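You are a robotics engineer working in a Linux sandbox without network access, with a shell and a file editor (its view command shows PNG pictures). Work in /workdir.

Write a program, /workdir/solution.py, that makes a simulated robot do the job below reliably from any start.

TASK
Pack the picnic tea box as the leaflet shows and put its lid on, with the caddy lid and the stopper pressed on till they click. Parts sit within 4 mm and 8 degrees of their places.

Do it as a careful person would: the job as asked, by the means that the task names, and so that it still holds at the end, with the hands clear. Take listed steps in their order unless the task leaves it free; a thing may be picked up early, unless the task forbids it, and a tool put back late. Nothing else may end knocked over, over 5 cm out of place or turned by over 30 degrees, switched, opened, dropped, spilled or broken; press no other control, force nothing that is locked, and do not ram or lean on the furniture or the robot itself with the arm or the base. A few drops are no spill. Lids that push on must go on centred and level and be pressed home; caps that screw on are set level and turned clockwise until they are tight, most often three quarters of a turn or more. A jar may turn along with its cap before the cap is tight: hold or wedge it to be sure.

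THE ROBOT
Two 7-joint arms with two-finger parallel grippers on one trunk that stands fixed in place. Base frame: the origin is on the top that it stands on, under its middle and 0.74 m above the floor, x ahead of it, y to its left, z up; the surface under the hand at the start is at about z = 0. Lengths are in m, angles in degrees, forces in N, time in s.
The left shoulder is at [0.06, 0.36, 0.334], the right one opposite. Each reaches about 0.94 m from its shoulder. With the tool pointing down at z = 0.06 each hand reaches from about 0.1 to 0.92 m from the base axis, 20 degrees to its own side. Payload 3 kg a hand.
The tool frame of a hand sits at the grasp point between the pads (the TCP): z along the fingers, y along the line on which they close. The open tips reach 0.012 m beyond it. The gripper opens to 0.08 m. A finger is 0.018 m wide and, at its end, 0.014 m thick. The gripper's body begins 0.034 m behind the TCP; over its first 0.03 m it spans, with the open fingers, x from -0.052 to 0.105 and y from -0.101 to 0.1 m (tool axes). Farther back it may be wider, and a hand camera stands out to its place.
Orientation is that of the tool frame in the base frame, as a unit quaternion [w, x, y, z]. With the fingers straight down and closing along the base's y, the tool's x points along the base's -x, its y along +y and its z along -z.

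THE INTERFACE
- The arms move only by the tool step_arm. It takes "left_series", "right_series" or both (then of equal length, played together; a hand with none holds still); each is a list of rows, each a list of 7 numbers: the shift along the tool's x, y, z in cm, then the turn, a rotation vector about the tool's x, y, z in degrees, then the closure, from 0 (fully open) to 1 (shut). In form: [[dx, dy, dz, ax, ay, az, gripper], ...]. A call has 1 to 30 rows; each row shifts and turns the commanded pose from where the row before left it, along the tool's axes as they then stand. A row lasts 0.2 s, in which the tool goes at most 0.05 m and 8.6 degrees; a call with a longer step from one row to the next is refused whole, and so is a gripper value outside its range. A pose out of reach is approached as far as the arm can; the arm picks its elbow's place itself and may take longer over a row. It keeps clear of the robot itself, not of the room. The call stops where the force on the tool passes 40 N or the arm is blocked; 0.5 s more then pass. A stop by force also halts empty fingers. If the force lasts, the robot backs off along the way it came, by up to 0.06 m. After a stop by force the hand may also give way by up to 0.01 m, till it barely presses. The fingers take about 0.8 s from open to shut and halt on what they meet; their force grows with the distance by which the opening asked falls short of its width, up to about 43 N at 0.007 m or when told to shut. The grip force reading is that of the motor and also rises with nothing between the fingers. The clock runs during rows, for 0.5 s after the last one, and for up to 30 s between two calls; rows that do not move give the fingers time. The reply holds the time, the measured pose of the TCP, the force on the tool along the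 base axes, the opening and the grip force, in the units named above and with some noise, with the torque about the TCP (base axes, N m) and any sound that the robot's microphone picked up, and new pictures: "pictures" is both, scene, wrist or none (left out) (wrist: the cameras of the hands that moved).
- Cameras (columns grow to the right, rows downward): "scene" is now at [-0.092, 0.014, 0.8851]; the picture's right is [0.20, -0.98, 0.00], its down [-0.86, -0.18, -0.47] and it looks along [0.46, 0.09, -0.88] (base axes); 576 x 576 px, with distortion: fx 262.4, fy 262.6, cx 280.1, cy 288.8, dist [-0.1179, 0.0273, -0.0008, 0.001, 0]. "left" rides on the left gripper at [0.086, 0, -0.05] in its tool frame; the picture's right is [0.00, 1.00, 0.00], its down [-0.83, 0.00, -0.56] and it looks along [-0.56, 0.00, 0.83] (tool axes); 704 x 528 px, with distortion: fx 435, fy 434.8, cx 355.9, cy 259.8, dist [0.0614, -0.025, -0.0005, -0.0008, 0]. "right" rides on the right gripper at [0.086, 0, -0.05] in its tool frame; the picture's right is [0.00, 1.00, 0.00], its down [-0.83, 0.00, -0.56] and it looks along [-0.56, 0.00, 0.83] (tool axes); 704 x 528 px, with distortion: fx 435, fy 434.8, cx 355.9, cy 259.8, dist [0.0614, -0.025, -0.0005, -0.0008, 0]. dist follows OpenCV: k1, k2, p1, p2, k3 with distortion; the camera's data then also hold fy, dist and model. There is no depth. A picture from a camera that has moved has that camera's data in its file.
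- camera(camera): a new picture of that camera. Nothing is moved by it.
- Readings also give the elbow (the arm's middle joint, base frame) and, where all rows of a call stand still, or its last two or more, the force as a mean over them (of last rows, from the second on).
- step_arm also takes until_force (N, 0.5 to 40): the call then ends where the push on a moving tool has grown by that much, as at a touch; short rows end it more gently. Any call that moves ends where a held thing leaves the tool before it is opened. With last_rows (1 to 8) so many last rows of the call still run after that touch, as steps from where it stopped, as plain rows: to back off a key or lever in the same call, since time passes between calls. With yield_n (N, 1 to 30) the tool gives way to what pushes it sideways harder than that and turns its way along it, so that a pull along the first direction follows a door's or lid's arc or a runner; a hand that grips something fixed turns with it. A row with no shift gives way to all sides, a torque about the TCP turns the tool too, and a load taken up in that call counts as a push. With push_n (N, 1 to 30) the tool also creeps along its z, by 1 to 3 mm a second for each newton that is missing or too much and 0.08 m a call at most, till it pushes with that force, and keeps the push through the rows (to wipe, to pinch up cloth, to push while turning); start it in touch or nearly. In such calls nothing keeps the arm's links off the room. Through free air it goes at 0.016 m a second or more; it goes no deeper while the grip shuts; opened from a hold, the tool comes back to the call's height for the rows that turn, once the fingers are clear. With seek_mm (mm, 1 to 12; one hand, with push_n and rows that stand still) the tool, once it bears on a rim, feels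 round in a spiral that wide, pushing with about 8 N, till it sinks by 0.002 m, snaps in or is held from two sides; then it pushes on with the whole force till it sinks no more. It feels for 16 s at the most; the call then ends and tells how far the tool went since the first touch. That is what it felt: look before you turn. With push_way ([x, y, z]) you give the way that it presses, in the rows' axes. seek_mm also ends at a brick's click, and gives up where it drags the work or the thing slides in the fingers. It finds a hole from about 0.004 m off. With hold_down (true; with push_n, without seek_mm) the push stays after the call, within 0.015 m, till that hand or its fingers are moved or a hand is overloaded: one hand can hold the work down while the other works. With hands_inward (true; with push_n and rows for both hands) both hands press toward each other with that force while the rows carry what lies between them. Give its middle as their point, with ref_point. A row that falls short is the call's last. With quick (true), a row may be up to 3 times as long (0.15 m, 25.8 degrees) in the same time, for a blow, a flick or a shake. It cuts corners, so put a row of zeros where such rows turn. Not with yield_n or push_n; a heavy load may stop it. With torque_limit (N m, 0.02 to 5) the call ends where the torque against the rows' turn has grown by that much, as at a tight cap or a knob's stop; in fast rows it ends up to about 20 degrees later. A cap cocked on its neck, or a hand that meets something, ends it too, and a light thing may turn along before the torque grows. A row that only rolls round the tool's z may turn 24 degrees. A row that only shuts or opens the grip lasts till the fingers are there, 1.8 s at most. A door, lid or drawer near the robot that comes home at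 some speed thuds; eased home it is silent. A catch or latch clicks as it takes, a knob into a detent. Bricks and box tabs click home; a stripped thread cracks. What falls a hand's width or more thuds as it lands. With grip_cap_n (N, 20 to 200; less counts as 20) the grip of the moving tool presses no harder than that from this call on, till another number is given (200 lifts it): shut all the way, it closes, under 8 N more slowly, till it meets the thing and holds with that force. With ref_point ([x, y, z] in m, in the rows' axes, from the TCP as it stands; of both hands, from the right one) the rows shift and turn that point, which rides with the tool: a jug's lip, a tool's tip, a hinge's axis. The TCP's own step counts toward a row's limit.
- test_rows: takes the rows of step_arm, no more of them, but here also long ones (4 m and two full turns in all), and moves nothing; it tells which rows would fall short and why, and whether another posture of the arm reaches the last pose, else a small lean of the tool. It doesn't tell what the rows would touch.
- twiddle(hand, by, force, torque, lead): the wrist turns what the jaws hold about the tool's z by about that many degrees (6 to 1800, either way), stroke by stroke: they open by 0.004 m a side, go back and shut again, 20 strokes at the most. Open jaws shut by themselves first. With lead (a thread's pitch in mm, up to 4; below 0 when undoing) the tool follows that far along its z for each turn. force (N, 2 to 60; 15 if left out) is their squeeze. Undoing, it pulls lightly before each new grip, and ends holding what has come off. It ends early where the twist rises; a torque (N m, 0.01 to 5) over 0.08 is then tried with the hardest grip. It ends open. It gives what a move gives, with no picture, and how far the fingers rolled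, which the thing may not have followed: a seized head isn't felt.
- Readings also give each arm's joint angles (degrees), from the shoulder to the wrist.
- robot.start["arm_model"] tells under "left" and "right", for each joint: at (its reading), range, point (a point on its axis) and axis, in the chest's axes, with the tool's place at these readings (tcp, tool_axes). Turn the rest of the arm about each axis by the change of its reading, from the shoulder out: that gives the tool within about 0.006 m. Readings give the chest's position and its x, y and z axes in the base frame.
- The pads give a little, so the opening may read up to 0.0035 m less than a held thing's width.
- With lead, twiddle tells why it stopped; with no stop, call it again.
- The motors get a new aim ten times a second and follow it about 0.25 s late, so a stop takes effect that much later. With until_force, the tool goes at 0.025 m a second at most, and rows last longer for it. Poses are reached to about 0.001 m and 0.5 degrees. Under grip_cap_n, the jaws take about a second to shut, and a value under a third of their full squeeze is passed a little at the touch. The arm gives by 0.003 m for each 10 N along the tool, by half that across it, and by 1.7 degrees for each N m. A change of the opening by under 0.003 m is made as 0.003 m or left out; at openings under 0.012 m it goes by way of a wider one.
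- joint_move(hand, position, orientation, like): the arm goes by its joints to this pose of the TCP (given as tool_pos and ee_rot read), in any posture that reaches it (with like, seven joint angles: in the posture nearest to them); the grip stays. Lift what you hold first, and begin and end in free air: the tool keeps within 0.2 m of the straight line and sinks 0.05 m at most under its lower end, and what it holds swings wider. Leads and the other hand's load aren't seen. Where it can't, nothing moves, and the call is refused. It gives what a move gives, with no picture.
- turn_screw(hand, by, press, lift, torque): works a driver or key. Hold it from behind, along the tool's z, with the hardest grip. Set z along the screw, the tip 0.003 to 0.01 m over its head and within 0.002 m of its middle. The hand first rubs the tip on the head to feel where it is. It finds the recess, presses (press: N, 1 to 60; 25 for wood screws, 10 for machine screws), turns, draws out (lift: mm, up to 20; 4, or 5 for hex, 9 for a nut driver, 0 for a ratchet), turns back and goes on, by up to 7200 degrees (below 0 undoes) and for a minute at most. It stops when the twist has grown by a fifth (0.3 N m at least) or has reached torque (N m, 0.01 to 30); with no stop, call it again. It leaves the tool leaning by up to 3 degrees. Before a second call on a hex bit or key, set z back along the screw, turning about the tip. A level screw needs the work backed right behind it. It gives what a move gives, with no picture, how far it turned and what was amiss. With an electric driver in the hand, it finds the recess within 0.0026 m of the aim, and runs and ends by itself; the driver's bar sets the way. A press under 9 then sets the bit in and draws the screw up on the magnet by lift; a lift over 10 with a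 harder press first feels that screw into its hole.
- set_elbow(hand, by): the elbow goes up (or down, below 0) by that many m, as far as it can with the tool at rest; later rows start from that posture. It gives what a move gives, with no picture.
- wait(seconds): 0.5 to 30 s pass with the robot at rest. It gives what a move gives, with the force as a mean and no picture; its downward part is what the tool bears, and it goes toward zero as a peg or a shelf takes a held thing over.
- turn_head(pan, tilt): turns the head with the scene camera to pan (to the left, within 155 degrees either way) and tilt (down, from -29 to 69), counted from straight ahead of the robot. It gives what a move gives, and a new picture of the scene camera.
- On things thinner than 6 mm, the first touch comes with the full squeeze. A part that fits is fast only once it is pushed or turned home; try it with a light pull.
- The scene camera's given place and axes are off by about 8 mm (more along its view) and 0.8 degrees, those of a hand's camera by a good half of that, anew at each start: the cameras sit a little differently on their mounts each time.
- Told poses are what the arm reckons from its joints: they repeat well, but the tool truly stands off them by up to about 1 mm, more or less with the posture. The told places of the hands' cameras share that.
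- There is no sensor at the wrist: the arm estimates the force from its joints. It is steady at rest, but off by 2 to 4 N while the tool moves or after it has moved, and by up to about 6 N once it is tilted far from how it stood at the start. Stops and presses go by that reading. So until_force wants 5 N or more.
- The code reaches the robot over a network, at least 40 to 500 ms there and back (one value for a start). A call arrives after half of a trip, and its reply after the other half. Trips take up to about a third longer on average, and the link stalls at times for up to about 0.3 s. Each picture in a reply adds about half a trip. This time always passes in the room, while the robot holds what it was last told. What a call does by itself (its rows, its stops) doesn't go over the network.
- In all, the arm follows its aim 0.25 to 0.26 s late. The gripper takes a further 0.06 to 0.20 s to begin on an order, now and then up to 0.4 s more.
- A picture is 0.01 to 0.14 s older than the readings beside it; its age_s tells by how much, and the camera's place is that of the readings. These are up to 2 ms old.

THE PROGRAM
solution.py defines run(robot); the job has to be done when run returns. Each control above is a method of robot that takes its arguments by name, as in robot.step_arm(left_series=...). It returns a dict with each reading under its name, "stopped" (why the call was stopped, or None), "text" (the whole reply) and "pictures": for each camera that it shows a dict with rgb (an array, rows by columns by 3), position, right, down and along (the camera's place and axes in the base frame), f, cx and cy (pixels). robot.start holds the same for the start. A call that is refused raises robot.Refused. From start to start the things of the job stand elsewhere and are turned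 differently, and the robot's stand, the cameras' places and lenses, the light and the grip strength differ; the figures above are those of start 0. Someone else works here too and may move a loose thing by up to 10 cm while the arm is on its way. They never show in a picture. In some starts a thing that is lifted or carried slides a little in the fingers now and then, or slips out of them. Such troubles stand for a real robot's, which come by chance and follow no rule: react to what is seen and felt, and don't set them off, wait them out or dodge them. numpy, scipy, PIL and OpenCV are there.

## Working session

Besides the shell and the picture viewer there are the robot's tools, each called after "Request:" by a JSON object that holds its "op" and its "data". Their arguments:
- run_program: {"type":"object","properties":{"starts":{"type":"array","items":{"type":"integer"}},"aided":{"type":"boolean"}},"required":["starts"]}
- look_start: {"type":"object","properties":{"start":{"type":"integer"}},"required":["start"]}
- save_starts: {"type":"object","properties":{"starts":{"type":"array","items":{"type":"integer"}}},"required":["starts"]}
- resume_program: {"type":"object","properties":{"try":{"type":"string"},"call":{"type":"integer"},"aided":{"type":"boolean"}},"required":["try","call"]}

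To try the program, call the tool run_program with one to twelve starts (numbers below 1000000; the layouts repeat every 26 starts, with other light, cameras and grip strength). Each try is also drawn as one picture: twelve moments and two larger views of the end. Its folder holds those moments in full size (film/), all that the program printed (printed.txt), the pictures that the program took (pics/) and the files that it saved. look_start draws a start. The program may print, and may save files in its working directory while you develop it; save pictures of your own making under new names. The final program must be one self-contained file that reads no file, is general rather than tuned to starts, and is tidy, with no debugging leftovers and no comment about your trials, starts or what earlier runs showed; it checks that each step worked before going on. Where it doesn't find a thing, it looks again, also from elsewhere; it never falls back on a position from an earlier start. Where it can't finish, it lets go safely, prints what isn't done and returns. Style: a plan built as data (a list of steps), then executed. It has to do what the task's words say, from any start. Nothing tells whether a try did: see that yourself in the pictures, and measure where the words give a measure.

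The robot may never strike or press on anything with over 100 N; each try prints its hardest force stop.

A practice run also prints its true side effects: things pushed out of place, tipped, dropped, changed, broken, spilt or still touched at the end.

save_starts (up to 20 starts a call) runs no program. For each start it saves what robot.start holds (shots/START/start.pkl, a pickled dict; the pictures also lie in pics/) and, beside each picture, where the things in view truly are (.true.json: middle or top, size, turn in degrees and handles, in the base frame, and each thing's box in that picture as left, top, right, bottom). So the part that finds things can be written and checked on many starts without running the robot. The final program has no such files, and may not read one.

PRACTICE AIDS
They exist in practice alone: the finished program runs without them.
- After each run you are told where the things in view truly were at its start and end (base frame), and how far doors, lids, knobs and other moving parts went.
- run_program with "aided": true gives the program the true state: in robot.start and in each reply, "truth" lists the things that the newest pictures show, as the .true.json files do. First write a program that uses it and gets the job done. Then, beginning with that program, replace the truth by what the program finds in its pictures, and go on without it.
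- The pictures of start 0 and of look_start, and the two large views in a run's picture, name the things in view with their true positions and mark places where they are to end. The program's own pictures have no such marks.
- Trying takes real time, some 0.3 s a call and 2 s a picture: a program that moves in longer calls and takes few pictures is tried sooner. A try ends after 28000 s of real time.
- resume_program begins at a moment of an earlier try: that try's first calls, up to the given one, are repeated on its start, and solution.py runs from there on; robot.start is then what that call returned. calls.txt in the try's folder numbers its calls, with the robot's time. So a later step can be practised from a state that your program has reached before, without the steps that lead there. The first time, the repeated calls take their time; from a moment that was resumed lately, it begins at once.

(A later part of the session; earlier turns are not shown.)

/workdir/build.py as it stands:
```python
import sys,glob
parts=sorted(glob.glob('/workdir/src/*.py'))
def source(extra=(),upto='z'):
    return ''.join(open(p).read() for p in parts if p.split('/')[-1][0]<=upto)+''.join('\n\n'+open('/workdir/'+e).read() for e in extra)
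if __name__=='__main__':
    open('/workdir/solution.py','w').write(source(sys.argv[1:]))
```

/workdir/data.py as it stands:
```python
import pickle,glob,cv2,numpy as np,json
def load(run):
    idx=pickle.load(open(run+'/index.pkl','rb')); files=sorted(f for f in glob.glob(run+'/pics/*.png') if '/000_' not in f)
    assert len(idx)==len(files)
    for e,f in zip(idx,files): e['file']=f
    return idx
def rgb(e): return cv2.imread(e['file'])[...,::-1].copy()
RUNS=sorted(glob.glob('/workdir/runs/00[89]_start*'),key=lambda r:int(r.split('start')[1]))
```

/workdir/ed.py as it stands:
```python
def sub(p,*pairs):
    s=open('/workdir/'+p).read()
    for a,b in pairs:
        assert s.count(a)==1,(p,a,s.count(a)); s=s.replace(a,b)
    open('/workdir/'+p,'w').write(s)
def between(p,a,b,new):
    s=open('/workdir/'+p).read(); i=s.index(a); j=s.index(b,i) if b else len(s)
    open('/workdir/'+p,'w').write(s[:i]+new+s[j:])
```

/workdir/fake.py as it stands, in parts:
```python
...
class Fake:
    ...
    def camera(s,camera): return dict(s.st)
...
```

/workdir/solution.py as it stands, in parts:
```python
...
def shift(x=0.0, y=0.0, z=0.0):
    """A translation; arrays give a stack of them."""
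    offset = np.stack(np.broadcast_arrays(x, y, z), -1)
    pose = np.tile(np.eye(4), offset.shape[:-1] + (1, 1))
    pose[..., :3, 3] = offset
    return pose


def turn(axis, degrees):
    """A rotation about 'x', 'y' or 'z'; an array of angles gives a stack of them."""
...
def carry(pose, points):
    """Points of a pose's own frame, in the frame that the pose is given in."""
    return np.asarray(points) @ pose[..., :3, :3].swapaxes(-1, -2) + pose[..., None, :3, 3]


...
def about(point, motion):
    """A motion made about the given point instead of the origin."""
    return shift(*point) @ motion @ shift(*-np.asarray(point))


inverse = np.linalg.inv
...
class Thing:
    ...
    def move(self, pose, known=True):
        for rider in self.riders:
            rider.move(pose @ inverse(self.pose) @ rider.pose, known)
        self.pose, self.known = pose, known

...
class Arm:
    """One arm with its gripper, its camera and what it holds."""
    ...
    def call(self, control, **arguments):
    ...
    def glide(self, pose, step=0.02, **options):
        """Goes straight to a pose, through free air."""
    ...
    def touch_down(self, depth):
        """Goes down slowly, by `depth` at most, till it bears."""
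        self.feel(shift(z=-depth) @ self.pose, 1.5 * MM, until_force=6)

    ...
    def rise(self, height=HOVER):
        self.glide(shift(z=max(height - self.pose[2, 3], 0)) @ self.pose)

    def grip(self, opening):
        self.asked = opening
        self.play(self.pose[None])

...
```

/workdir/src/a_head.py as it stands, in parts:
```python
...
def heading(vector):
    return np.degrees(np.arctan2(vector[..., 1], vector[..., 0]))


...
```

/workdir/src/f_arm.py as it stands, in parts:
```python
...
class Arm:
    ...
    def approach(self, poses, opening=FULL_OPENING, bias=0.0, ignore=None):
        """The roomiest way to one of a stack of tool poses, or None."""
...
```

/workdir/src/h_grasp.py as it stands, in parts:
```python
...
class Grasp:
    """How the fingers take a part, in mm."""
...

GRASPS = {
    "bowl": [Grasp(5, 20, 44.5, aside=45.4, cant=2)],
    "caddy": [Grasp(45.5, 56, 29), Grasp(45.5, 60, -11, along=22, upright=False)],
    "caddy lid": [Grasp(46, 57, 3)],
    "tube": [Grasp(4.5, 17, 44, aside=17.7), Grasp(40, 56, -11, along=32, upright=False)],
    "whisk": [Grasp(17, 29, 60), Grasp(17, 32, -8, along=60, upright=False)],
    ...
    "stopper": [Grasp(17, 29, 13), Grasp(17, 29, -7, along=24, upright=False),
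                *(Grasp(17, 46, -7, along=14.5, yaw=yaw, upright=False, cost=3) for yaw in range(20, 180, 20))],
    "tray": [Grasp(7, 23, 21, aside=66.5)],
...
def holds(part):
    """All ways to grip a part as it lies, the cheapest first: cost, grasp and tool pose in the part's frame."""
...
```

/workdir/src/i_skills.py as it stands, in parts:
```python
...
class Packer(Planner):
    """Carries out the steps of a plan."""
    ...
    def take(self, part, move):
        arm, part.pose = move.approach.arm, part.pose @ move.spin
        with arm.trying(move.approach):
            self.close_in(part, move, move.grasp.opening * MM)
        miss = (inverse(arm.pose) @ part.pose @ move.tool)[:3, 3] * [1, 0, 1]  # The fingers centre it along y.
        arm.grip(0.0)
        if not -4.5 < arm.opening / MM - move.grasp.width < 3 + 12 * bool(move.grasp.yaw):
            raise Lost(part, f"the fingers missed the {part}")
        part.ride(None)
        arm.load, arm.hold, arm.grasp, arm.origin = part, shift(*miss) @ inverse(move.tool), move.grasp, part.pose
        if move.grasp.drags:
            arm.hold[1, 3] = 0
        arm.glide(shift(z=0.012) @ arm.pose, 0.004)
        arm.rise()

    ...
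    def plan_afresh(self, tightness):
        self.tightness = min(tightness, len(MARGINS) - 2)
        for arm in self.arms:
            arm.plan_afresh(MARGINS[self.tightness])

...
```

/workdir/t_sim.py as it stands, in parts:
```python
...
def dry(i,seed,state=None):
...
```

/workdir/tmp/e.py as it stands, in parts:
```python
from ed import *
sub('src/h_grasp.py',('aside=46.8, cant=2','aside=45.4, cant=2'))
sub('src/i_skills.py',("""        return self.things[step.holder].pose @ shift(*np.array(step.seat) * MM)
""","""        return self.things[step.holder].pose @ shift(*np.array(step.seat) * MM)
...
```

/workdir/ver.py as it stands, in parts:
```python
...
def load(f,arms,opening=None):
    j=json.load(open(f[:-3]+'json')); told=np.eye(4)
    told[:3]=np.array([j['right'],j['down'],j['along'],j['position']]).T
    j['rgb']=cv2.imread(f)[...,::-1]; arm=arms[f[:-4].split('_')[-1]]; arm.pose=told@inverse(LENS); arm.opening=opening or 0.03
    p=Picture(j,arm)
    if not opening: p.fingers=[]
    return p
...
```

Request:
{"op": "resume_program", "data": {"try": "038_start132", "call": 225, "aided": true}}

```text
start 132: the program crashed; ended at 583 s after 40 calls; force stops 1, the hardest at 40 N; side effects: none; picture: runs/045_start132/film.png
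truly, at the start (base frame, m): picnic tea box middle [0.349, 0.092, 0.046], turned -89.0 degrees; picnic tea bowl middle [0.08, 0.14, 0.029], turned 176.0 degrees; red tea caddy middle [0.474, -0.209, 0.022], turned 102.0 degrees; brown whisk tube middle [0.219, 0.151, 0.029], turned 123.0 degrees; picnic whisk middle [0.525, -0.124, 0.037], turned 94.0 degrees; blue sweet flask middle [0.225, -0.061, 0.028], turned 171.0 degrees; inner tea tray middle [0.595, 0.483, 0.019], turned 26.0 degrees; tea scoop case middle [0.386, -0.119, 0.008], turned 108.0 degrees; tea box lid middle [0.261, 0.388, 0.017], turned -8.0 degrees; red caddy lid middle [0.336, -0.318, 0.009], turned 10.0 degrees; straw stopper middle [0.496, 0.086, 0.009], turned -156.0 degrees; tea box leaflet middle [0.638, 0.122, 0.133], turned -91.0 degrees
truly, at the end (base frame, m): picnic tea box middle [0.347, 0.093, 0.046], turned -90.0 degrees; picnic tea bowl middle [0.348, 0.132, 0.036], turned 57.0 degrees; red tea caddy middle [0.347, 0.133, 0.044], turned 147.0 degrees; brown whisk tube middle [0.378, 0.035, 0.036], turned 4.0 degrees; picnic whisk middle [0.378, 0.035, 0.048], turned 109.0 degrees; blue sweet flask middle [0.317, 0.035, 0.035], turned -144.0 degrees; inner tea tray middle [0.595, 0.483, 0.019], turned 26.0 degrees; tea scoop case middle [0.386, -0.119, 0.008], turned 108.0 degrees; tea box lid middle [0.261, 0.388, 0.017], turned -8.0 degrees; red caddy lid middle [0.347, 0.133, 0.066], turned 102.0 degrees
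in the gap, 45: w 0.0156
carried w 0.0156
yaw 45 off 0: w 15.6
yaw 45 off 2: w 15.6
yaw 45 off -2: w 15.3
yaw 50 off 0: w 15.3
yaw 50 off 2: w 15.6
yaw 50 off -2: w 15.6
yaw 55 off 0: w 9.6
yaw 55 off 0: w 0.0
Traceback (most recent call last):
  File "solution.py", line 1673, in run
    w=trial(a,off); line='yaw %d off %.0f: w %.1f'%(a,off*1000,w)
  File "solution.py", line 1669, in trial
    arm.grip(0.046); c=where(); now+=a*(-1 if now>0 else 1)
                       ~~~~~^^
  File "solution.py", line 1660, in where
    r=robot.camera(camera='right'); return np.array([x for x in r['truth'] if 'stopper' in x['name']][0]['centre'])
                                                    ~~~~~~~~~~~~~~~~~~~~~~~~~~~~~~~~~~~~~~~~~~~~~~~~~^^^
IndexError: list index out of range
```

```bash
cd /workdir; cp bak/final_v24.py solution.py
```

```text
(no output)
```

```bash
cd /workdir; tail -22 runs/045_start132/calls.txt | paste - -; python - <<'E'
import cv2,numpy as np,glob
fs=sorted(glob.glob('runs/045_start132/pics/*right.png'),key=lambda f:int(f.split('/')[-1].split('_')[0]))[-6:]
im=[cv2.resize(cv2.imread(f),(440,330)) for f in fs]
for i,f in zip(im,fs): cv2.putText(i,f.split('/')[-1],(5,22),0,0.7,(0,255,255),2)
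cv2.imwrite('tmp/m45.png',np.vstack([np.hstack(im[:3]),np.hstack(im[3:])]))
E
```

```text
244 551.7 s step_arm	245 552.0 s camera
246 554.9 s step_arm	247 556.3 s step_arm
248 557.7 s step_arm	249 558.0 s camera
250 560.9 s step_arm	251 562.4 s step_arm
252 563.8 s step_arm	253 564.2 s camera
254 567.1 s step_arm	255 568.5 s step_arm
256 570.0 s step_arm	257 570.2 s camera
258 573.4 s step_arm	259 574.8 s step_arm
260 576.1 s step_arm	261 576.4 s camera
262 579.5 s step_arm	263 581.4 s step_arm
264 582.7 s step_arm	265 583.0 s camera
```

View /workdir/tmp/m45.png

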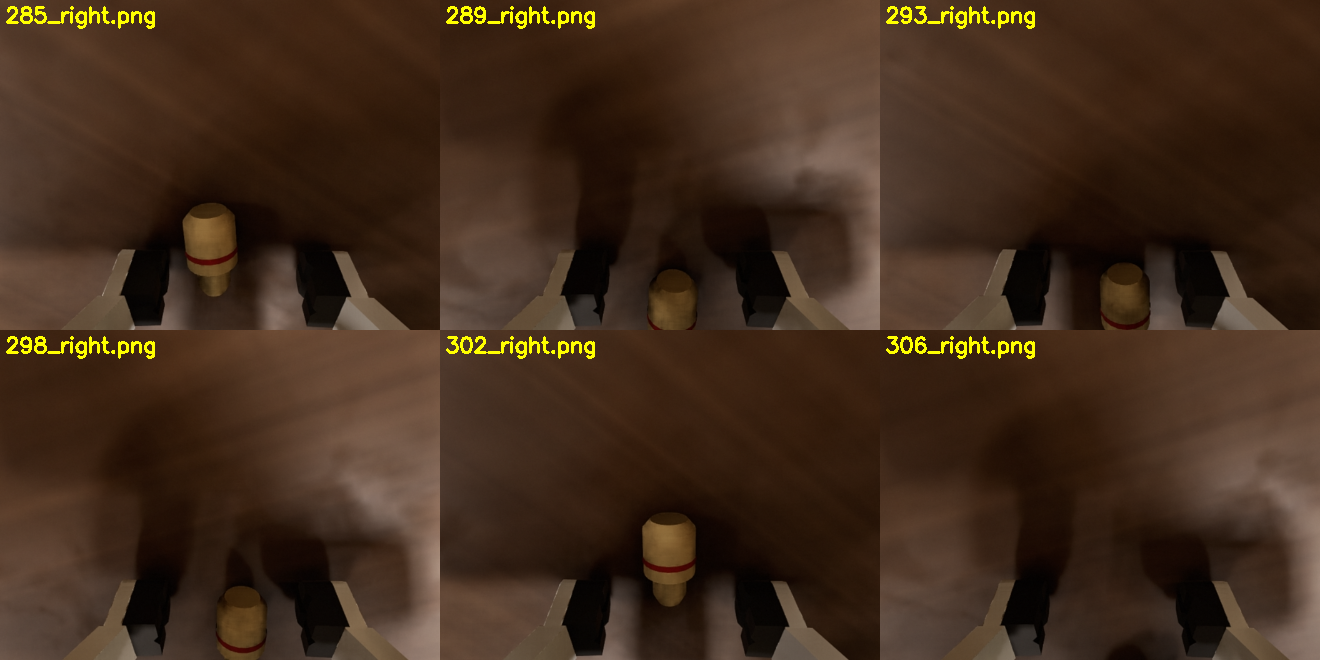

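```bash
cd /workdir; cat > dev_p132.py <<'E'
def run(robot):
    arm=Arm(robot,'right',[])
    def where():
        r=robot.camera(camera='right'); return np.array([x for x in r['truth'] if 'stopper' in x['name']][0]['centre'])
    def inhand(): return np.round(1000*carry(inverse(arm.pose),[where()])[0])
    arm.asked=0.046; c=np.array([0.496,0.086,0.009])
    arm.glide(about(c,turn('z',-15))@arm.pose); arm.grip(0.0); base=shift(*-c)@arm.pose; print('in the gap, 45: w',arm.opening,inhand())
    arm.glide(shift(z=0.012)@arm.pose,0.004); arm.rise(); arm.glide(shift(0.46,-0.33,0.2)@base); arm.glide(shift(0.46,-0.33,0.03)@base); arm.touch_down(0.022)
    now=0
    def trial(a):
        nonlocal now
        arm.grip(0.046); arm.glide(shift(z=0.03)@arm.pose); c=where(); now+=a*(-1 if now>0 else 1)
        goal=shift(c[0],c[1],0.009)@turn('z',now)@base
        arm.glide(shift(z=0.03)@goal); arm.glide(goal,0.005,until_force=8); arm.grip(0.0)
        return arm.opening*1000
    for a in (45,45,40,40,90,80,80,85,75,75,70):
        w=trial(a); line='yaw %d: w %.1f %s'%(a,w,inhand())
        if w>20:
            arm.glide(shift(z=0.003)@arm.pose); ws=[]
            for k in range(3): arm.call(robot.wait,seconds=8); ws.append(round(arm.opening*1000,1))
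            line+=' held %s'%ws
            if ws[-1]>20: line+=' realign %.1f'%trial(90)
            elif ws[-1]<5: print(line); break
        print(line,flush=True)
E
python - <<'E'
import build
open('solution.py','w').write(build.source(['dev_p132.py']))
E
```

```text
(no output)
```

Request:
{"op": "resume_program", "data": {"try": "038_start132", "call": 225, "aided": true}}

```text
start 132: the program ran to its end; ended at 915 s after 155 calls; force stops 0; side effects: cb stopper is still touched; picture: runs/046_start132/film.png
truly, at the start (base frame, m): picnic tea box middle [0.349, 0.092, 0.046], turned -89.0 degrees; picnic tea bowl middle [0.08, 0.14, 0.029], turned 176.0 degrees; red tea caddy middle [0.474, -0.209, 0.022], turned 102.0 degrees; brown whisk tube middle [0.219, 0.151, 0.029], turned 123.0 degrees; picnic whisk middle [0.525, -0.124, 0.037], turned 94.0 degrees; blue sweet flask middle [0.225, -0.061, 0.028], turned 171.0 degrees; inner tea tray middle [0.595, 0.483, 0.019], turned 26.0 degrees; tea scoop case middle [0.386, -0.119, 0.008], turned 108.0 degrees; tea box lid middle [0.261, 0.388, 0.017], turned -8.0 degrees; red caddy lid middle [0.336, -0.318, 0.009], turned 10.0 degrees; straw stopper middle [0.496, 0.086, 0.009], turned -156.0 degrees; tea box leaflet middle [0.638, 0.122, 0.133], turned -91.0 degrees
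truly, at the end (base frame, m): picnic tea box middle [0.347, 0.093, 0.046], turned -90.0 degrees; picnic tea bowl middle [0.348, 0.132, 0.036], turned 57.0 degrees; red tea caddy middle [0.347, 0.133, 0.044], turned 147.0 degrees; brown whisk tube middle [0.378, 0.035, 0.036], turned 4.0 degrees; picnic whisk middle [0.378, 0.035, 0.048], turned 109.0 degrees; blue sweet flask middle [0.317, 0.035, 0.035], turned -144.0 degrees; inner tea tray middle [0.595, 0.483, 0.019], turned 26.0 degrees; tea scoop case middle [0.386, -0.119, 0.008], turned 108.0 degrees; tea box lid middle [0.261, 0.388, 0.017], turned -8.0 degrees; red caddy lid middle [0.347, 0.133, 0.066], turned 102.0 degrees; straw stopper middle [0.463, -0.26, 0.009], turned 3.0 degrees; tea box leaflet middle [0.638, 0.122, 0.133], turned -91.0 degrees
in the gap, 45: w 0.0156 [-11.  -0.   4.]
yaw 45: w 15.6 [-7. -0.  4.]
yaw 45: w 15.6 [-9. -0.  3.]
yaw 40: w 15.6 [-1. -0.  7.]
yaw 40: w 15.6 [-13.   0.   2.]
yaw 90: w 28.2 [-3.  0.  6.] held [28.2, 28.2, 28.2] realign 15.9
yaw 80: w 28.8 [-2. -1.  7.] held [28.8, 28.8, 28.8] realign 15.6
yaw 80: w 28.8 [-3.  0.  5.] held [28.8, 28.8, 28.8] realign 15.6
yaw 85: w 28.5 [-3. -0.  5.] held [28.5, 28.5, 28.5] realign 15.6
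yaw 75: w 28.8 [-2. -1.  5.] held [28.8, 28.8, 28.8] realign 15.6
yaw 75: w 29.1 [-3. -0.  5.] held [29.1, 29.1, 29.1] realign 15.6
yaw 70: w 28.8 [-3. -0.  5.] held [28.8, 28.8, 28.8] realign 15.6
```

```bash
cd /workdir; cp bak/final_v24.py solution.py
```

```text
(no output)
```

```bash
cd /workdir; python - <<'E'
from ed import *
sub('src/h_grasp.py',
 ('GRASPS = {\n', 'SKEWS = (20, 45, 75, 90, 105, 135, 160)  # None along the stopper\'s diagonal: between two edges, it springs out.\nGRASPS = {\n'),
 ('for yaw in range(20, 180, 20))],','for yaw in SKEWS)],'))
E
diff bak/v24/h_grasp.py src/h_grasp.py; python build.py; awk 'length>120' solution.py | wc -l
timeout 500 ./simall "MOVES=0" 2:0 2:1 2:2 2:3 13:0 0:0 2>&1 | cut -c1-330
```

```text
19a20
> SKEWS = (20, 45, 75, 90, 105, 135, 160)  # None along the stopper's diagonal: between two edges, it springs out.
28c29
<                 *(Grasp(17, 46, -7, along=14.5, yaw=yaw, upright=False, cost=3) for yaw in range(20, 180, 20))],
---
>                 *(Grasp(17, 46, -7, along=14.5, yaw=yaw, upright=False, cost=3) for yaw in SKEWS)],
0
 0:0 ok |bol r2 |cay l0 |cad r0 |tue r0 |whk r0 |flk l30 down r0 |str r45 down r24 r10 |try l0 |sce PUSH scoop case l10 [-3.  1.] r0 |lid l38 [118 moves, 48s]
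 2:0 ok |bol r10 |cay r0 |cad l0 |tue r0 |whk r0 |flk l0 |str <unreach stopper> PUSH box l0 [-3. -0.] l0 down r24 l0 |try l0 |sce r0 |lid l30 [118 moves, 43s]
 2:1 ok |bol r10 |cay r0 |cad l0 |tue r0 |whk r0 |flk l0 |str <unreach stopper> PUSH box l0 [-3. -0.] l0 down r24 l0 |try l0 |sce r0 |lid l30 [120 moves, 43s]
 2:2 ok |bol r10 |cay r0 |cad l0 |tue r0 |whk r0 |flk l0 |str <unreach stopper> PUSH box l0 [-3. -0.] l0 down r24 l0 |try l0 |sce r0 |lid l30 [120 moves, 41s]
 2:3 ok |bol r10 |cay r0 |cad l0 |tue r0 |whk r0 |flk l0 |str l20 down r24 l0 |try l0 |sce r0 |lid l30 [112 moves, 34s]
13:0 ok |bol r38 down r2 |cay r0 |cad r0 |tue l0 |whk l0 |flk r38 down r0 |str r0 down r24 r0 |try r0 |sce r0 |lid r0 [89 moves, 43s]
```

```bash
cd /workdir; cp bak/v24/*.py src/; python - <<'E'
from ed import *
sub('src/h_grasp.py',
 ('''                *(Grasp(17, 46, -7, along=14.5, yaw=yaw, upright=False, cost=3) for yaw in range(20, 180, 20))],''',
  '''                # Askew, it is turned across or held by its ends; along its diagonal it would spring out.
                *(Grasp(17, 46, -7, along=14.5, yaw=yaw, upright=False, cost=3) for yaw in (20, 40, 50, 130, 140, 160)),
                *(Grasp(29, 46, -7, along=14.5, yaw=yaw, upright=False, cost=3) for yaw in (75, 90, 105))],'''))
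sub('src/i_skills.py',(' < 3 + 12 * bool(move.grasp.yaw):',' < 3:'))
E
diff -r bak/v24 src; python build.py; awk 'length>120' solution.py | wc -l
timeout 500 ./simall "MOVES=0" 2:0 2:1 2:2 2:3 2:4 2:5 2>&1 | cut -c1-330
```

```text
diff -r bak/v24/h_grasp.py src/h_grasp.py
28c28,30
<                 *(Grasp(17, 46, -7, along=14.5, yaw=yaw, upright=False, cost=3) for yaw in range(20, 180, 20))],
---
>                 # Askew, it is turned across or held by its ends; along its diagonal it would spring out.
>                 *(Grasp(17, 46, -7, along=14.5, yaw=yaw, upright=False, cost=3) for yaw in (20, 40, 50, 130, 140, 160)),
>                 *(Grasp(29, 46, -7, along=14.5, yaw=yaw, upright=False, cost=3) for yaw in (75, 90, 105))],
diff -r bak/v24/i_skills.py src/i_skills.py
72c72
<         if not -4.5 < arm.opening / MM - move.grasp.width < 3 + 12 * bool(move.grasp.yaw):
---
>         if not -4.5 < arm.opening / MM - move.grasp.width < 3:
0
 2:0 ok |bol r10 |cay r0 |cad l0 |tue r0 |whk r0 |flk l0 |str <unreach stopper> PUSH box l0 [-3. -0.] l0 down r24 l0 |try l0 |sce r0 |lid l30 [118 moves, 48s]
 2:1 ok |bol r10 |cay r0 |cad l0 |tue r0 |whk r0 |flk l0 |str <unreach stopper> PUSH box l0 [-3. -0.] l0 down r24 l0 |try l0 |sce r0 |lid l30 [120 moves, 47s]
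 2:2 ok |bol r10 |cay r0 |cad l0 |tue r0 |whk r0 |flk l0 |str <unreach stopper> PUSH box l0 [-3. -0.] l0 down r24 l0 |try l0 |sce r0 |lid l30 [120 moves, 45s]
 2:3 ok |bol r10 |cay r0 |cad l0 |tue r0 |whk r0 |flk l0 |str l20 down r24 l0 |try l0 |sce r0 |lid l30 [111 moves, 41s]
 2:4 ok |bol r10 |cay r0 |cad l0 |tue r0 |whk r0 |flk l0 |str <unreach stopper> PUSH box l0 [-3. -0.] l0 down r24 l0 |try l0 |sce r0 |lid l30 [119 moves, 40s]
 2:5 ok |bol r10 |cay r0 |cad l0 |tue r0 |whk r0 |flk l0 |str <unreach stopper> l20 down r24 l0 |try l0 |sce r0 |lid l30 [117 moves, 36s]
```

```bash
cd /workdir; cat > t_tmp.py <<'E'
import t_sim as S; from t_sim import *
ALL=list(GRASPS['stopper'])
old=Packer.advance
def adv(p,step):
    if step.part=='stopper':
        part=p.things['stopper']; print(part.centre*1000,heading(part.pose[:3,2]),'box',p.box.centre*1000,heading(p.box.pose[:3,0]),'leaflet',p.leaflet.pose[:3,3]*1000,heading(p.leaflet.pose[:3,0]))
        for tight in (0,1,2):
            p.plan_afresh(tight); out=[]
            for yaw in range(0,180,5):
                GRASPS['stopper'][:]=[Grasp(17,46,-7,along=14.5,yaw=yaw,upright=False)]
                if any(arm.approach((part.pose@tool)[None],0.046,ignore=part) for (cost,grasp,tool),arm in product(holds(part),p.arms)): out.append(yaw)
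            print(tight,out,flush=True)
        os._exit(0)
    old(p,step)
import os
Packer.advance=adv
dry(2,int(sys.argv[1]))
E
for s in 0 1; do OMP_NUM_THREADS=1 timeout 300 python t_tmp.py $s > tmp/o$s.txt 2>&1 & done; wait; cat tmp/o0.txt tmp/o1.txt
python - <<'E'
import pickle,numpy as np
for d,n in (('023_start80',234),('017_start2',235),('015_start2',201)):
    R=pickle.load(open('/workdir/runs/%s/rec.pkl'%d,'rb')); st={}
    for e in R:
        if e['n']<=n: st.update(e['poses']); st.update(e.get('after',{}))
    h=lambda v:round(float(np.degrees(np.arctan2(v[1],v[0]))),1)
    print(d,'stopper',np.round(st['stopper'][:3,3]*1000),h(st['stopper'][:3,2]),'box',np.round(st['box'][:2,3]*1000),h(st['box'][:3,0]),'leaflet',np.round(st['leaflet'][:2,3]*1000),h(st['leaflet'][:3,0]))
E
```

```text
[495.09  87.3    8.5 ] -59.7205610029324 box [349.61  89.27  46.  ] -89.0 leaflet [541.85 124.09   0.  ] -91.0
0 []
1 [60]
2 [45, 50, 55, 60, 65, 70]
[496.52  84.14   8.5 ] -59.7205610029324 box [347.47  90.29  46.  ] -89.0 leaflet [540.13 124.76   0.  ] -91.0
0 [55, 60, 65]
1 [45, 50, 55, 60, 65, 70, 75]
2 [45, 50, 55, 60, 65, 70, 75]
023_start80 stopper [489.  99.   8.] -58.2 box [345.  91.] -88.7 leaflet [544. 124.] -91.3
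017_start2 stopper [489.  98.   8.] -58.0 box [347.  92.] -89.6 leaflet [544. 124.] -91.4
015_start2 stopper [489.  99.   8.] -58.1 box [347.  93.] -89.5 leaflet [544. 124.] -91.2
```

```bash
cd /workdir; timeout 400 ./simall "MOVES=0" 23_80@234 17_2@235 15_2@201 2>&1 | cut -c1-330; python build.py; mkdir -p bak/v25; cp src/*.py bak/v25/; cp solution.py bak/final_v25.py; md5sum solution.py
```

```text
 2:0 ok |str <unreach stopper> l20 down r24 l0 |try l0 |sce r0 |lid l30 [53 moves, 26s]
 2:0 ok |str <unreach stopper> l20 down r24 l0 |try l0 |sce r0 |lid l30 [53 moves, 29s]
 2:0 ok |str r20 down r24 l0 |try l0 |sce r0 |lid l30 [47 moves, 20s]
9aabea218483c05f288633e1732e8b63  solution.py
```

Request:
{"op": "run_program", "data": {"starts": [158,184,143]}}

```text
start 158: the program ran to its end; ended at 1029 s after 485 calls; force stops 1, the hardest at 40 N; side effects: none; picture: runs/047_start158/film.png
truly, at the start (base frame, m): picnic tea box middle [0.349, 0.092, 0.046], turned -89.0 degrees; picnic tea bowl middle [0.08, 0.14, 0.029], turned 176.0 degrees; red tea caddy middle [0.474, -0.209, 0.022], turned 102.0 degrees; brown whisk tube middle [0.219, 0.151, 0.029], turned 123.0 degrees; picnic whisk middle [0.525, -0.124, 0.037], turned 94.0 degrees; blue sweet flask middle [0.225, -0.061, 0.028], turned 171.0 degrees; inner tea tray middle [0.595, 0.483, 0.019], turned 26.0 degrees; tea scoop case middle [0.386, -0.119, 0.008], turned 108.0 degrees; tea box lid middle [0.261, 0.388, 0.017], turned -8.0 degrees; red caddy lid middle [0.336, -0.318, 0.009], turned 10.0 degrees; straw stopper middle [0.496, 0.086, 0.009], turned -156.0 degrees; tea box leaflet middle [0.638, 0.122, 0.133], turned -91.0 degrees
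truly, at the end (base frame, m): picnic tea box middle [0.346, 0.09, 0.046], turned -90.0 degrees; inner tea tray middle [0.346, 0.09, 0.105], turned -89.0 degrees; tea box lid middle [0.346, 0.09, 0.135], turned -89.0 degrees
the bowl slipped out of the fingers
the tube is not where it was
the flask slipped out of the fingers
no hand can get at the stopper
the stopper is not where it was

start 184: the program ran to its end; ended at 772 s after 388 calls; force stops 0; side effects: none; picture: runs/047_start184/film.png
truly, at the start (base frame, m): picnic tea box middle [0.349, 0.092, 0.046], turned -89.0 degrees; picnic tea bowl middle [0.08, 0.14, 0.029], turned 176.0 degrees; red tea caddy middle [0.474, -0.209, 0.022], turned 102.0 degrees; brown whisk tube middle [0.219, 0.151, 0.029], turned 123.0 degrees; picnic whisk middle [0.525, -0.124, 0.037], turned 94.0 degrees; blue sweet flask middle [0.225, -0.061, 0.028], turned 171.0 degrees; inner tea tray middle [0.595, 0.483, 0.019], turned 26.0 degrees; tea scoop case middle [0.386, -0.119, 0.008], turned 108.0 degrees; tea box lid middle [0.261, 0.388, 0.017], turned -8.0 degrees; red caddy lid middle [0.336, -0.318, 0.009], turned 10.0 degrees; straw stopper middle [0.496, 0.086, 0.009], turned -156.0 degrees; tea box leaflet middle [0.638, 0.122, 0.133], turned -91.0 degrees
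truly, at the end (base frame, m): picnic tea box middle [0.348, 0.091, 0.046], turned -89.0 degrees; inner tea tray middle [0.349, 0.091, 0.105], turned -89.0 degrees; tea box lid middle [0.349, 0.091, 0.135], turned -89.0 degrees
the stopper is not where it was

start 143: the program ran to its end; ended at 800 s after 406 calls; force stops 0; side effects: none; picture: runs/047_start143/film.png
truly, at the start (base frame, m): picnic tea box middle [0.425, -0.178, 0.046], turned 91.0 degrees; picnic tea bowl middle [0.108, -0.197, 0.029], turned -91.0 degrees; red tea caddy middle [0.445, -0.427, 0.022], turned 2.0 degrees; brown whisk tube middle [0.23, -0.236, 0.029], turned -63.0 degrees; picnic whisk middle [0.285, -0.317, 0.037], turned -111.0 degrees; inner tea tray middle [0.457, 0.185, 0.019], turned 38.0 degrees; tea scoop case middle [0.445, -0.48, 0.008], turned 0.0 degrees; tea box lid middle [0.176, 0.062, 0.017], turned 78.0 degrees; red caddy lid middle [0.38, -0.716, 0.009], turned 79.0 degrees; straw stopper middle [0.515, -0.368, 0.009], turned 42.0 degrees; tea box leaflet middle [0.662, -0.243, 0.133], turned -89.0 degrees
truly, at the end (base frame, m): picnic tea box middle [0.427, -0.179, 0.046], turned 90.0 degrees; picnic tea bowl middle [0.428, -0.22, 0.036], turned -109.0 degrees; red tea caddy middle [0.426, -0.22, 0.044], turned 2.0 degrees; brown whisk tube middle [0.396, -0.12, 0.036], turned 160.0 degrees; picnic whisk middle [0.396, -0.121, 0.048], turned -126.0 degrees; inner tea tray middle [0.427, -0.179, 0.105], turned 90.0 degrees; tea scoop case middle [0.428, -0.179, 0.103], turned 91.0 degrees; tea box lid middle [0.427, -0.178, 0.135], turned 90.0 degrees; red caddy lid middle [0.426, -0.22, 0.066], turned 108.0 degrees
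the bowl is not where it was
the stopper is not where it was
```

```bash
cd /workdir; OMP_NUM_THREADS=1 timeout 200 python ver.py 47 158:0.349,0.092,-89 184:0.349,0.092,-89 143:0.425,-0.178,91; ls runs/047_start158; grep -v -E "(step_arm|joint_move|wait|camera)$" runs/047_start158/calls.txt | head; cat runs/047_start158/printed.txt
```

```text
158 | call 399 bol 1.2(0.92) cad 1.1(0.66) tue 0.8(0.77) whk 1.3(0.73) flk 2.2(0.66) str 0.7(0.84) | call 457 sce 1.5(0.60)
184 | call 306 bol 0.8(0.93) cad 1.6(0.60) tue 1.6(0.80) whk 2.7(0.78) flk 3.2(0.67) str 1.9(0.78) | call 356 sce 0.8(0.68)
143 | call 335 bol 2.1(0.89) cad 12.4(0.44) tue 0.8(0.76) whk 0.4(0.65) flk 1.6(0.74) str 1.3(0.90) | call 382 sce 0.0(0.65)
calls.txt
film
film.png
pics
printed.txt
solution.py
the bowl slipped out of the fingers
the tube is not where it was
the flask slipped out of the fingers
no hand can get at the stopper
the stopper is not where it was
```

View /workdir/tmp/v_158.png

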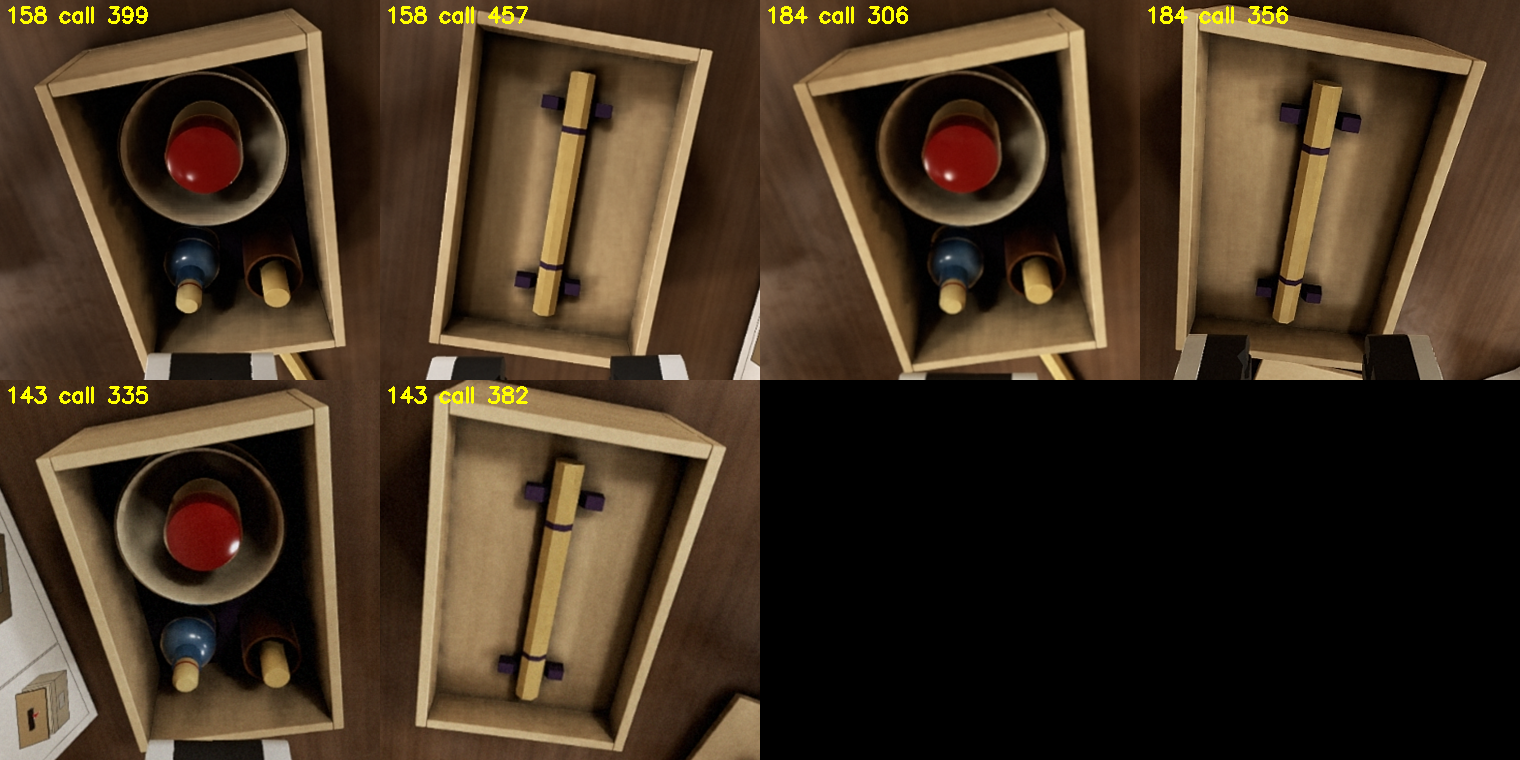

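```bash
cd /workdir; md5sum solution.py bak/final_v25.py runs/047_start158/solution.py; ls runs | tail -5
```

```text
9aabea218483c05f288633e1732e8b63  solution.py
9aabea218483c05f288633e1732e8b63  bak/final_v25.py
9aabea218483c05f288633e1732e8b63  runs/047_start158/solution.py
045_start132
046_start132
047_start143
047_start158
047_start184
```

Request:
{"op": "run_program", "data": {"starts": [144,145,146,147,148,149,150]}}

```text
start 144: the program ran to its end; ended at 1059 s after 463 calls; force stops 0; side effects: none; picture: runs/048_start144/film.png
truly, at the start (base frame, m): picnic tea box middle [0.347, -0.191, 0.046], turned -9.0 degrees; picnic tea bowl middle [0.373, -0.413, 0.029], turned -176.0 degrees; red tea caddy middle [0.538, -0.374, 0.022], turned -101.0 degrees; picnic whisk middle [0.424, -0.541, 0.037], turned -159.0 degrees; inner tea tray middle [0.514, 0.137, 0.019], turned -66.0 degrees; tea scoop case middle [0.579, -0.563, 0.008], turned 108.0 degrees; tea box lid middle [0.236, 0.074, 0.017], turned -120.0 degrees; red caddy lid middle [0.187, -0.289, 0.009], turned -19.0 degrees; tea box leaflet middle [0.689, -0.25, 0.133], turned -90.0 degrees
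truly, at the end (base frame, m): picnic tea box middle [0.348, -0.159, 0.046], turned -7.0 degrees; inner tea tray middle [0.348, -0.16, 0.105], turned 173.0 degrees; tea box lid middle [0.347, -0.16, 0.135], turned 173.0 degrees
no hand can get at the caddy lid
no hand can get at the caddy lid
the stopper is not where it was

start 145: the program ran to its end; ended at 1162 s after 522 calls; force stops 0; side effects: none; picture: runs/048_start145/film.png
truly, at the start (base frame, m): picnic tea box middle [0.344, -0.123, 0.046], turned 80.0 degrees; picnic tea bowl middle [0.141, -0.083, 0.029], turned -68.0 degrees; red tea caddy middle [0.49, -0.354, 0.022], turned -126.0 degrees; brown whisk tube middle [0.28, -0.396, 0.029], turned 146.0 degrees; picnic whisk middle [0.287, -0.316, 0.037], turned -85.0 degrees; blue sweet flask middle [0.507, -0.196, 0.028], turned -34.0 degrees; inner tea tray middle [0.504, 0.184, 0.019], turned 156.0 degrees; tea scoop case middle [0.54, -0.489, 0.008], turned -163.0 degrees; tea box lid middle [0.238, 0.254, 0.017], turned 127.0 degrees; red caddy lid middle [0.406, -0.394, 0.009], turned 33.0 degrees; straw stopper middle [0.504, -0.278, 0.009], turned -2.0 degrees; tea box leaflet middle [0.661, -0.155, 0.133], turned -90.0 degrees
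truly, at the end (base frame, m): picnic tea box middle [0.312, -0.118, 0.046], turned 80.0 degrees; inner tea tray middle [0.312, -0.117, 0.105], turned 80.0 degrees; tea box lid middle [0.311, -0.118, 0.135], turned 81.0 degrees
the flask slipped out of the fingers
no hand can get at the flask
the lid does not go into its place
the lid slipped out of the fingers

start 146: the program ran to its end; ended at 796 s after 386 calls; force stops 0; side effects: none; picture: runs/048_start146/film.png
truly, at the start (base frame, m): picnic tea box middle [0.19, 0.153, 0.046], turned -155.0 degrees; picnic tea bowl middle [0.308, -0.104, 0.029], turned 106.0 degrees; red tea caddy middle [0.192, -0.19, 0.022], turned 94.0 degrees; brown whisk tube middle [0.566, -0.309, 0.029], turned -98.0 degrees; picnic whisk middle [0.193, -0.254, 0.037], turned 140.0 degrees; blue sweet flask middle [0.355, -0.222, 0.028], turned -22.0 degrees; inner tea tray middle [0.448, 0.137, 0.019], turned -78.0 degrees; tea scoop case middle [0.441, -0.114, 0.008], turned -74.0 degrees; tea box lid middle [0.342, 0.473, 0.017], turned 3.0 degrees; red caddy lid middle [0.146, -0.067, 0.009], turned 66.0 degrees; straw stopper middle [0.467, -0.246, 0.009], turned -66.0 degrees; tea box leaflet middle [0.689, 0.05, 0.133], turned -90.0 degrees
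truly, at the end (base frame, m): picnic tea box middle [0.19, 0.153, 0.046], turned -155.0 degrees; inner tea tray middle [0.19, 0.154, 0.105], turned -155.0 degrees; tea box lid middle [0.19, 0.154, 0.135], turned 25.0 degrees
the caddy lid is not where it was
no hand can get at the place of the flask

start 147: the program ran to its end; ended at 770 s after 350 calls; force stops 0; side effects: none; picture: runs/048_start147/film.png
truly, at the start (base frame, m): picnic tea box middle [0.421, 0.184, 0.046], turned -78.0 degrees; picnic tea bowl middle [0.322, -0.096, 0.029], turned -97.0 degrees; red tea caddy middle [0.097, -0.197, 0.022], turned 40.0 degrees; brown whisk tube middle [0.424, -0.091, 0.029], turned 95.0 degrees; picnic whisk middle [0.33, -0.372, 0.037], turned 30.0 degrees; blue sweet flask middle [0.209, 0.015, 0.028], turned -124.0 degrees; inner tea tray middle [0.297, 0.447, 0.019], turned 151.0 degrees; tea scoop case middle [0.561, -0.278, 0.008], turned -134.0 degrees; tea box lid middle [0.213, 0.199, 0.017], turned 74.0 degrees; red caddy lid middle [0.209, -0.111, 0.009], turned 73.0 degrees; straw stopper middle [0.351, 0.018, 0.009], turned -47.0 degrees; tea box leaflet middle [0.649, 0.082, 0.133], turned -91.0 degrees
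truly, at the end (base frame, m): picnic tea box middle [0.42, 0.183, 0.046], turned -79.0 degrees; inner tea tray middle [0.42, 0.184, 0.105], turned 101.0 degrees; tea box lid middle [0.421, 0.183, 0.135], turned 101.0 degrees
no hand can get at the caddy

start 148: the program ran to its end; ended at 2531 s after 994 calls; force stops 0; side effects: none; picture: runs/048_start148/film.png
truly, at the start (base frame, m): picnic tea box middle [0.288, 0.093, 0.046], turned 7.0 degrees; picnic tea bowl middle [0.282, -0.063, 0.029], turned -83.0 degrees; red tea caddy middle [0.391, -0.224, 0.022], turned -168.0 degrees; brown whisk tube middle [0.082, -0.141, 0.029], turned -147.0 degrees; picnic whisk middle [0.234, -0.346, 0.037], turned 34.0 degrees; blue sweet flask middle [0.489, -0.26, 0.028], turned 170.0 degrees; inner tea tray middle [0.581, 0.332, 0.019], turned -2.0 degrees; tea scoop case middle [0.452, -0.109, 0.008], turned -145.0 degrees; tea box lid middle [0.303, 0.347, 0.017], turned 23.0 degrees; red caddy lid middle [0.098, 0.068, 0.009], turned 1.0 degrees; straw stopper middle [0.385, -0.361, 0.009], turned 1.0 degrees; tea box leaflet middle [0.663, 0.023, 0.133], turned -95.0 degrees
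truly, at the end (base frame, m): picnic tea box middle [0.279, 0.087, 0.046], turned 5.0 degrees; picnic tea bowl middle [0.24, 0.084, 0.036], turned -75.0 degrees; inner tea tray middle [0.289, 0.087, 0.13], turned -174.0 degrees; tea scoop case middle [0.367, -0.154, 0.008], turned -140.0 degrees; tea box lid middle [0.303, 0.347, 0.017], turned 23.0 degrees
the left hand fell short
the tray is not where it was
the scoop case is not where it was
the scoop case is nowhere to be seen
the scoop case is nowhere to be seen
the scoop case is nowhere to be seen
the scoop case is nowhere to be seen
the scoop case is nowhere to be seen
the scoop case is nowhere to be seen
the scoop case is nowhere to be seen
the scoop case is nowhere to be seen
the scoop case is nowhere to be seen
the scoop case is nowhere to be seen
the scoop case is nowhere to be seen
no hand can get at the scoop case
the scoop case is not where it was
the scoop case is nowhere to be seen
not done: putting the scoop case in its place
not done: putting the lid in its place

start 149: the program ran to its end; ended at 944 s after 386 calls; force stops 0; side effects: none; picture: runs/048_start149/film.png
truly, at the start (base frame, m): picnic tea box middle [0.401, -0.104, 0.046], turned -1.0 degrees; picnic tea bowl middle [0.249, -0.413, 0.029], turned -133.0 degrees; red tea caddy middle [0.455, -0.243, 0.022], turned -57.0 degrees; brown whisk tube middle [0.345, -0.268, 0.029], turned 78.0 degrees; picnic whisk middle [0.418, -0.612, 0.037], turned 42.0 degrees; inner tea tray middle [0.52, 0.273, 0.019], turned -67.0 degrees; tea scoop case middle [0.486, -0.447, 0.008], turned -31.0 degrees; tea box lid middle [0.269, 0.197, 0.017], turned -173.0 degrees; red caddy lid middle [0.156, -0.129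, 0.009], turned -105.0 degrees; straw stopper middle [0.481, -0.546, 0.009], turned 147.0 degrees; tea box leaflet middle [0.689, -0.15, 0.133], turned -90.0 degrees
truly, at the end (base frame, m): picnic tea box middle [0.402, -0.105, 0.046], turned -2.0 degrees; picnic tea bowl middle [0.361, -0.104, 0.036], turned -179.0 degrees; red tea caddy middle [0.361, -0.103, 0.044], turned 8.0 degrees; brown whisk tube middle [0.46, -0.077, 0.036], turned -15.0 degrees; picnic whisk middle [0.46, -0.077, 0.048], turned 160.0 degrees; blue sweet flask middle [0.461, -0.137, 0.035], turned 39.0 degrees; inner tea tray middle [0.402, -0.105, 0.105], turned 178.0 degrees; tea scoop case middle [0.403, -0.105, 0.103], turned -2.0 degrees; tea box lid middle [0.403, -0.105, 0.135], turned 178.0 degrees; red caddy lid middle [0.361, -0.103, 0.066], turned -107.0 degrees
the caddy is not where it was

start 150: the program ran to its end; ended at 968 s after 451 calls; force stops 0; side effects: none; picture: runs/048_start150/film.png
truly, at the start (base frame, m): picnic tea box middle [0.376, 0.013, 0.046], turned -66.0 degrees; picnic tea bowl middle [0.186, -0.245, 0.029], turned 34.0 degrees; red tea caddy middle [0.482, -0.335, 0.022], turned -89.0 degrees; brown whisk tube middle [0.363, -0.256, 0.029], turned 140.0 degrees; picnic whisk middle [0.171, -0.07, 0.037], turned -3.0 degrees; blue sweet flask middle [0.324, -0.381, 0.028], turned -170.0 degrees; inner tea tray middle [0.49, 0.292, 0.019], turned -20.0 degrees; tea scoop case middle [0.43, -0.211, 0.008], turned -101.0 degrees; tea box lid middle [0.154, 0.177, 0.017], turned -77.0 degrees; straw stopper middle [0.376, -0.529, 0.009], turned -59.0 degrees; tea box leaflet middle [0.639, -0.1, 0.133],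 turned -90.0 degrees
truly, at the end (base frame, m): picnic tea box middle [0.376, 0.014, 0.046], turned -66.0 degrees; picnic tea bowl middle [0.36, 0.052, 0.036], turned 29.0 degrees; red tea caddy middle [0.361, 0.052, 0.044], turned -36.0 degrees; brown whisk tube middle [0.427, -0.028, 0.036], turned 140.0 degrees; picnic whisk middle [0.427, -0.028, 0.048], turned 50.0 degrees; blue sweet flask middle [0.373, -0.049, 0.035], turned 139.0 degrees; inner tea tray middle [0.375, 0.014, 0.105], turned -66.0 degrees; tea scoop case middle [0.375, 0.015, 0.103], turned -66.0 degrees; tea box lid middle [0.375, 0.013, 0.135], turned -66.0 degrees; red caddy lid middle [0.361, 0.052, 0.066], turned 39.0 degrees
the tube slipped out of the fingers
the tube is not where it was
```

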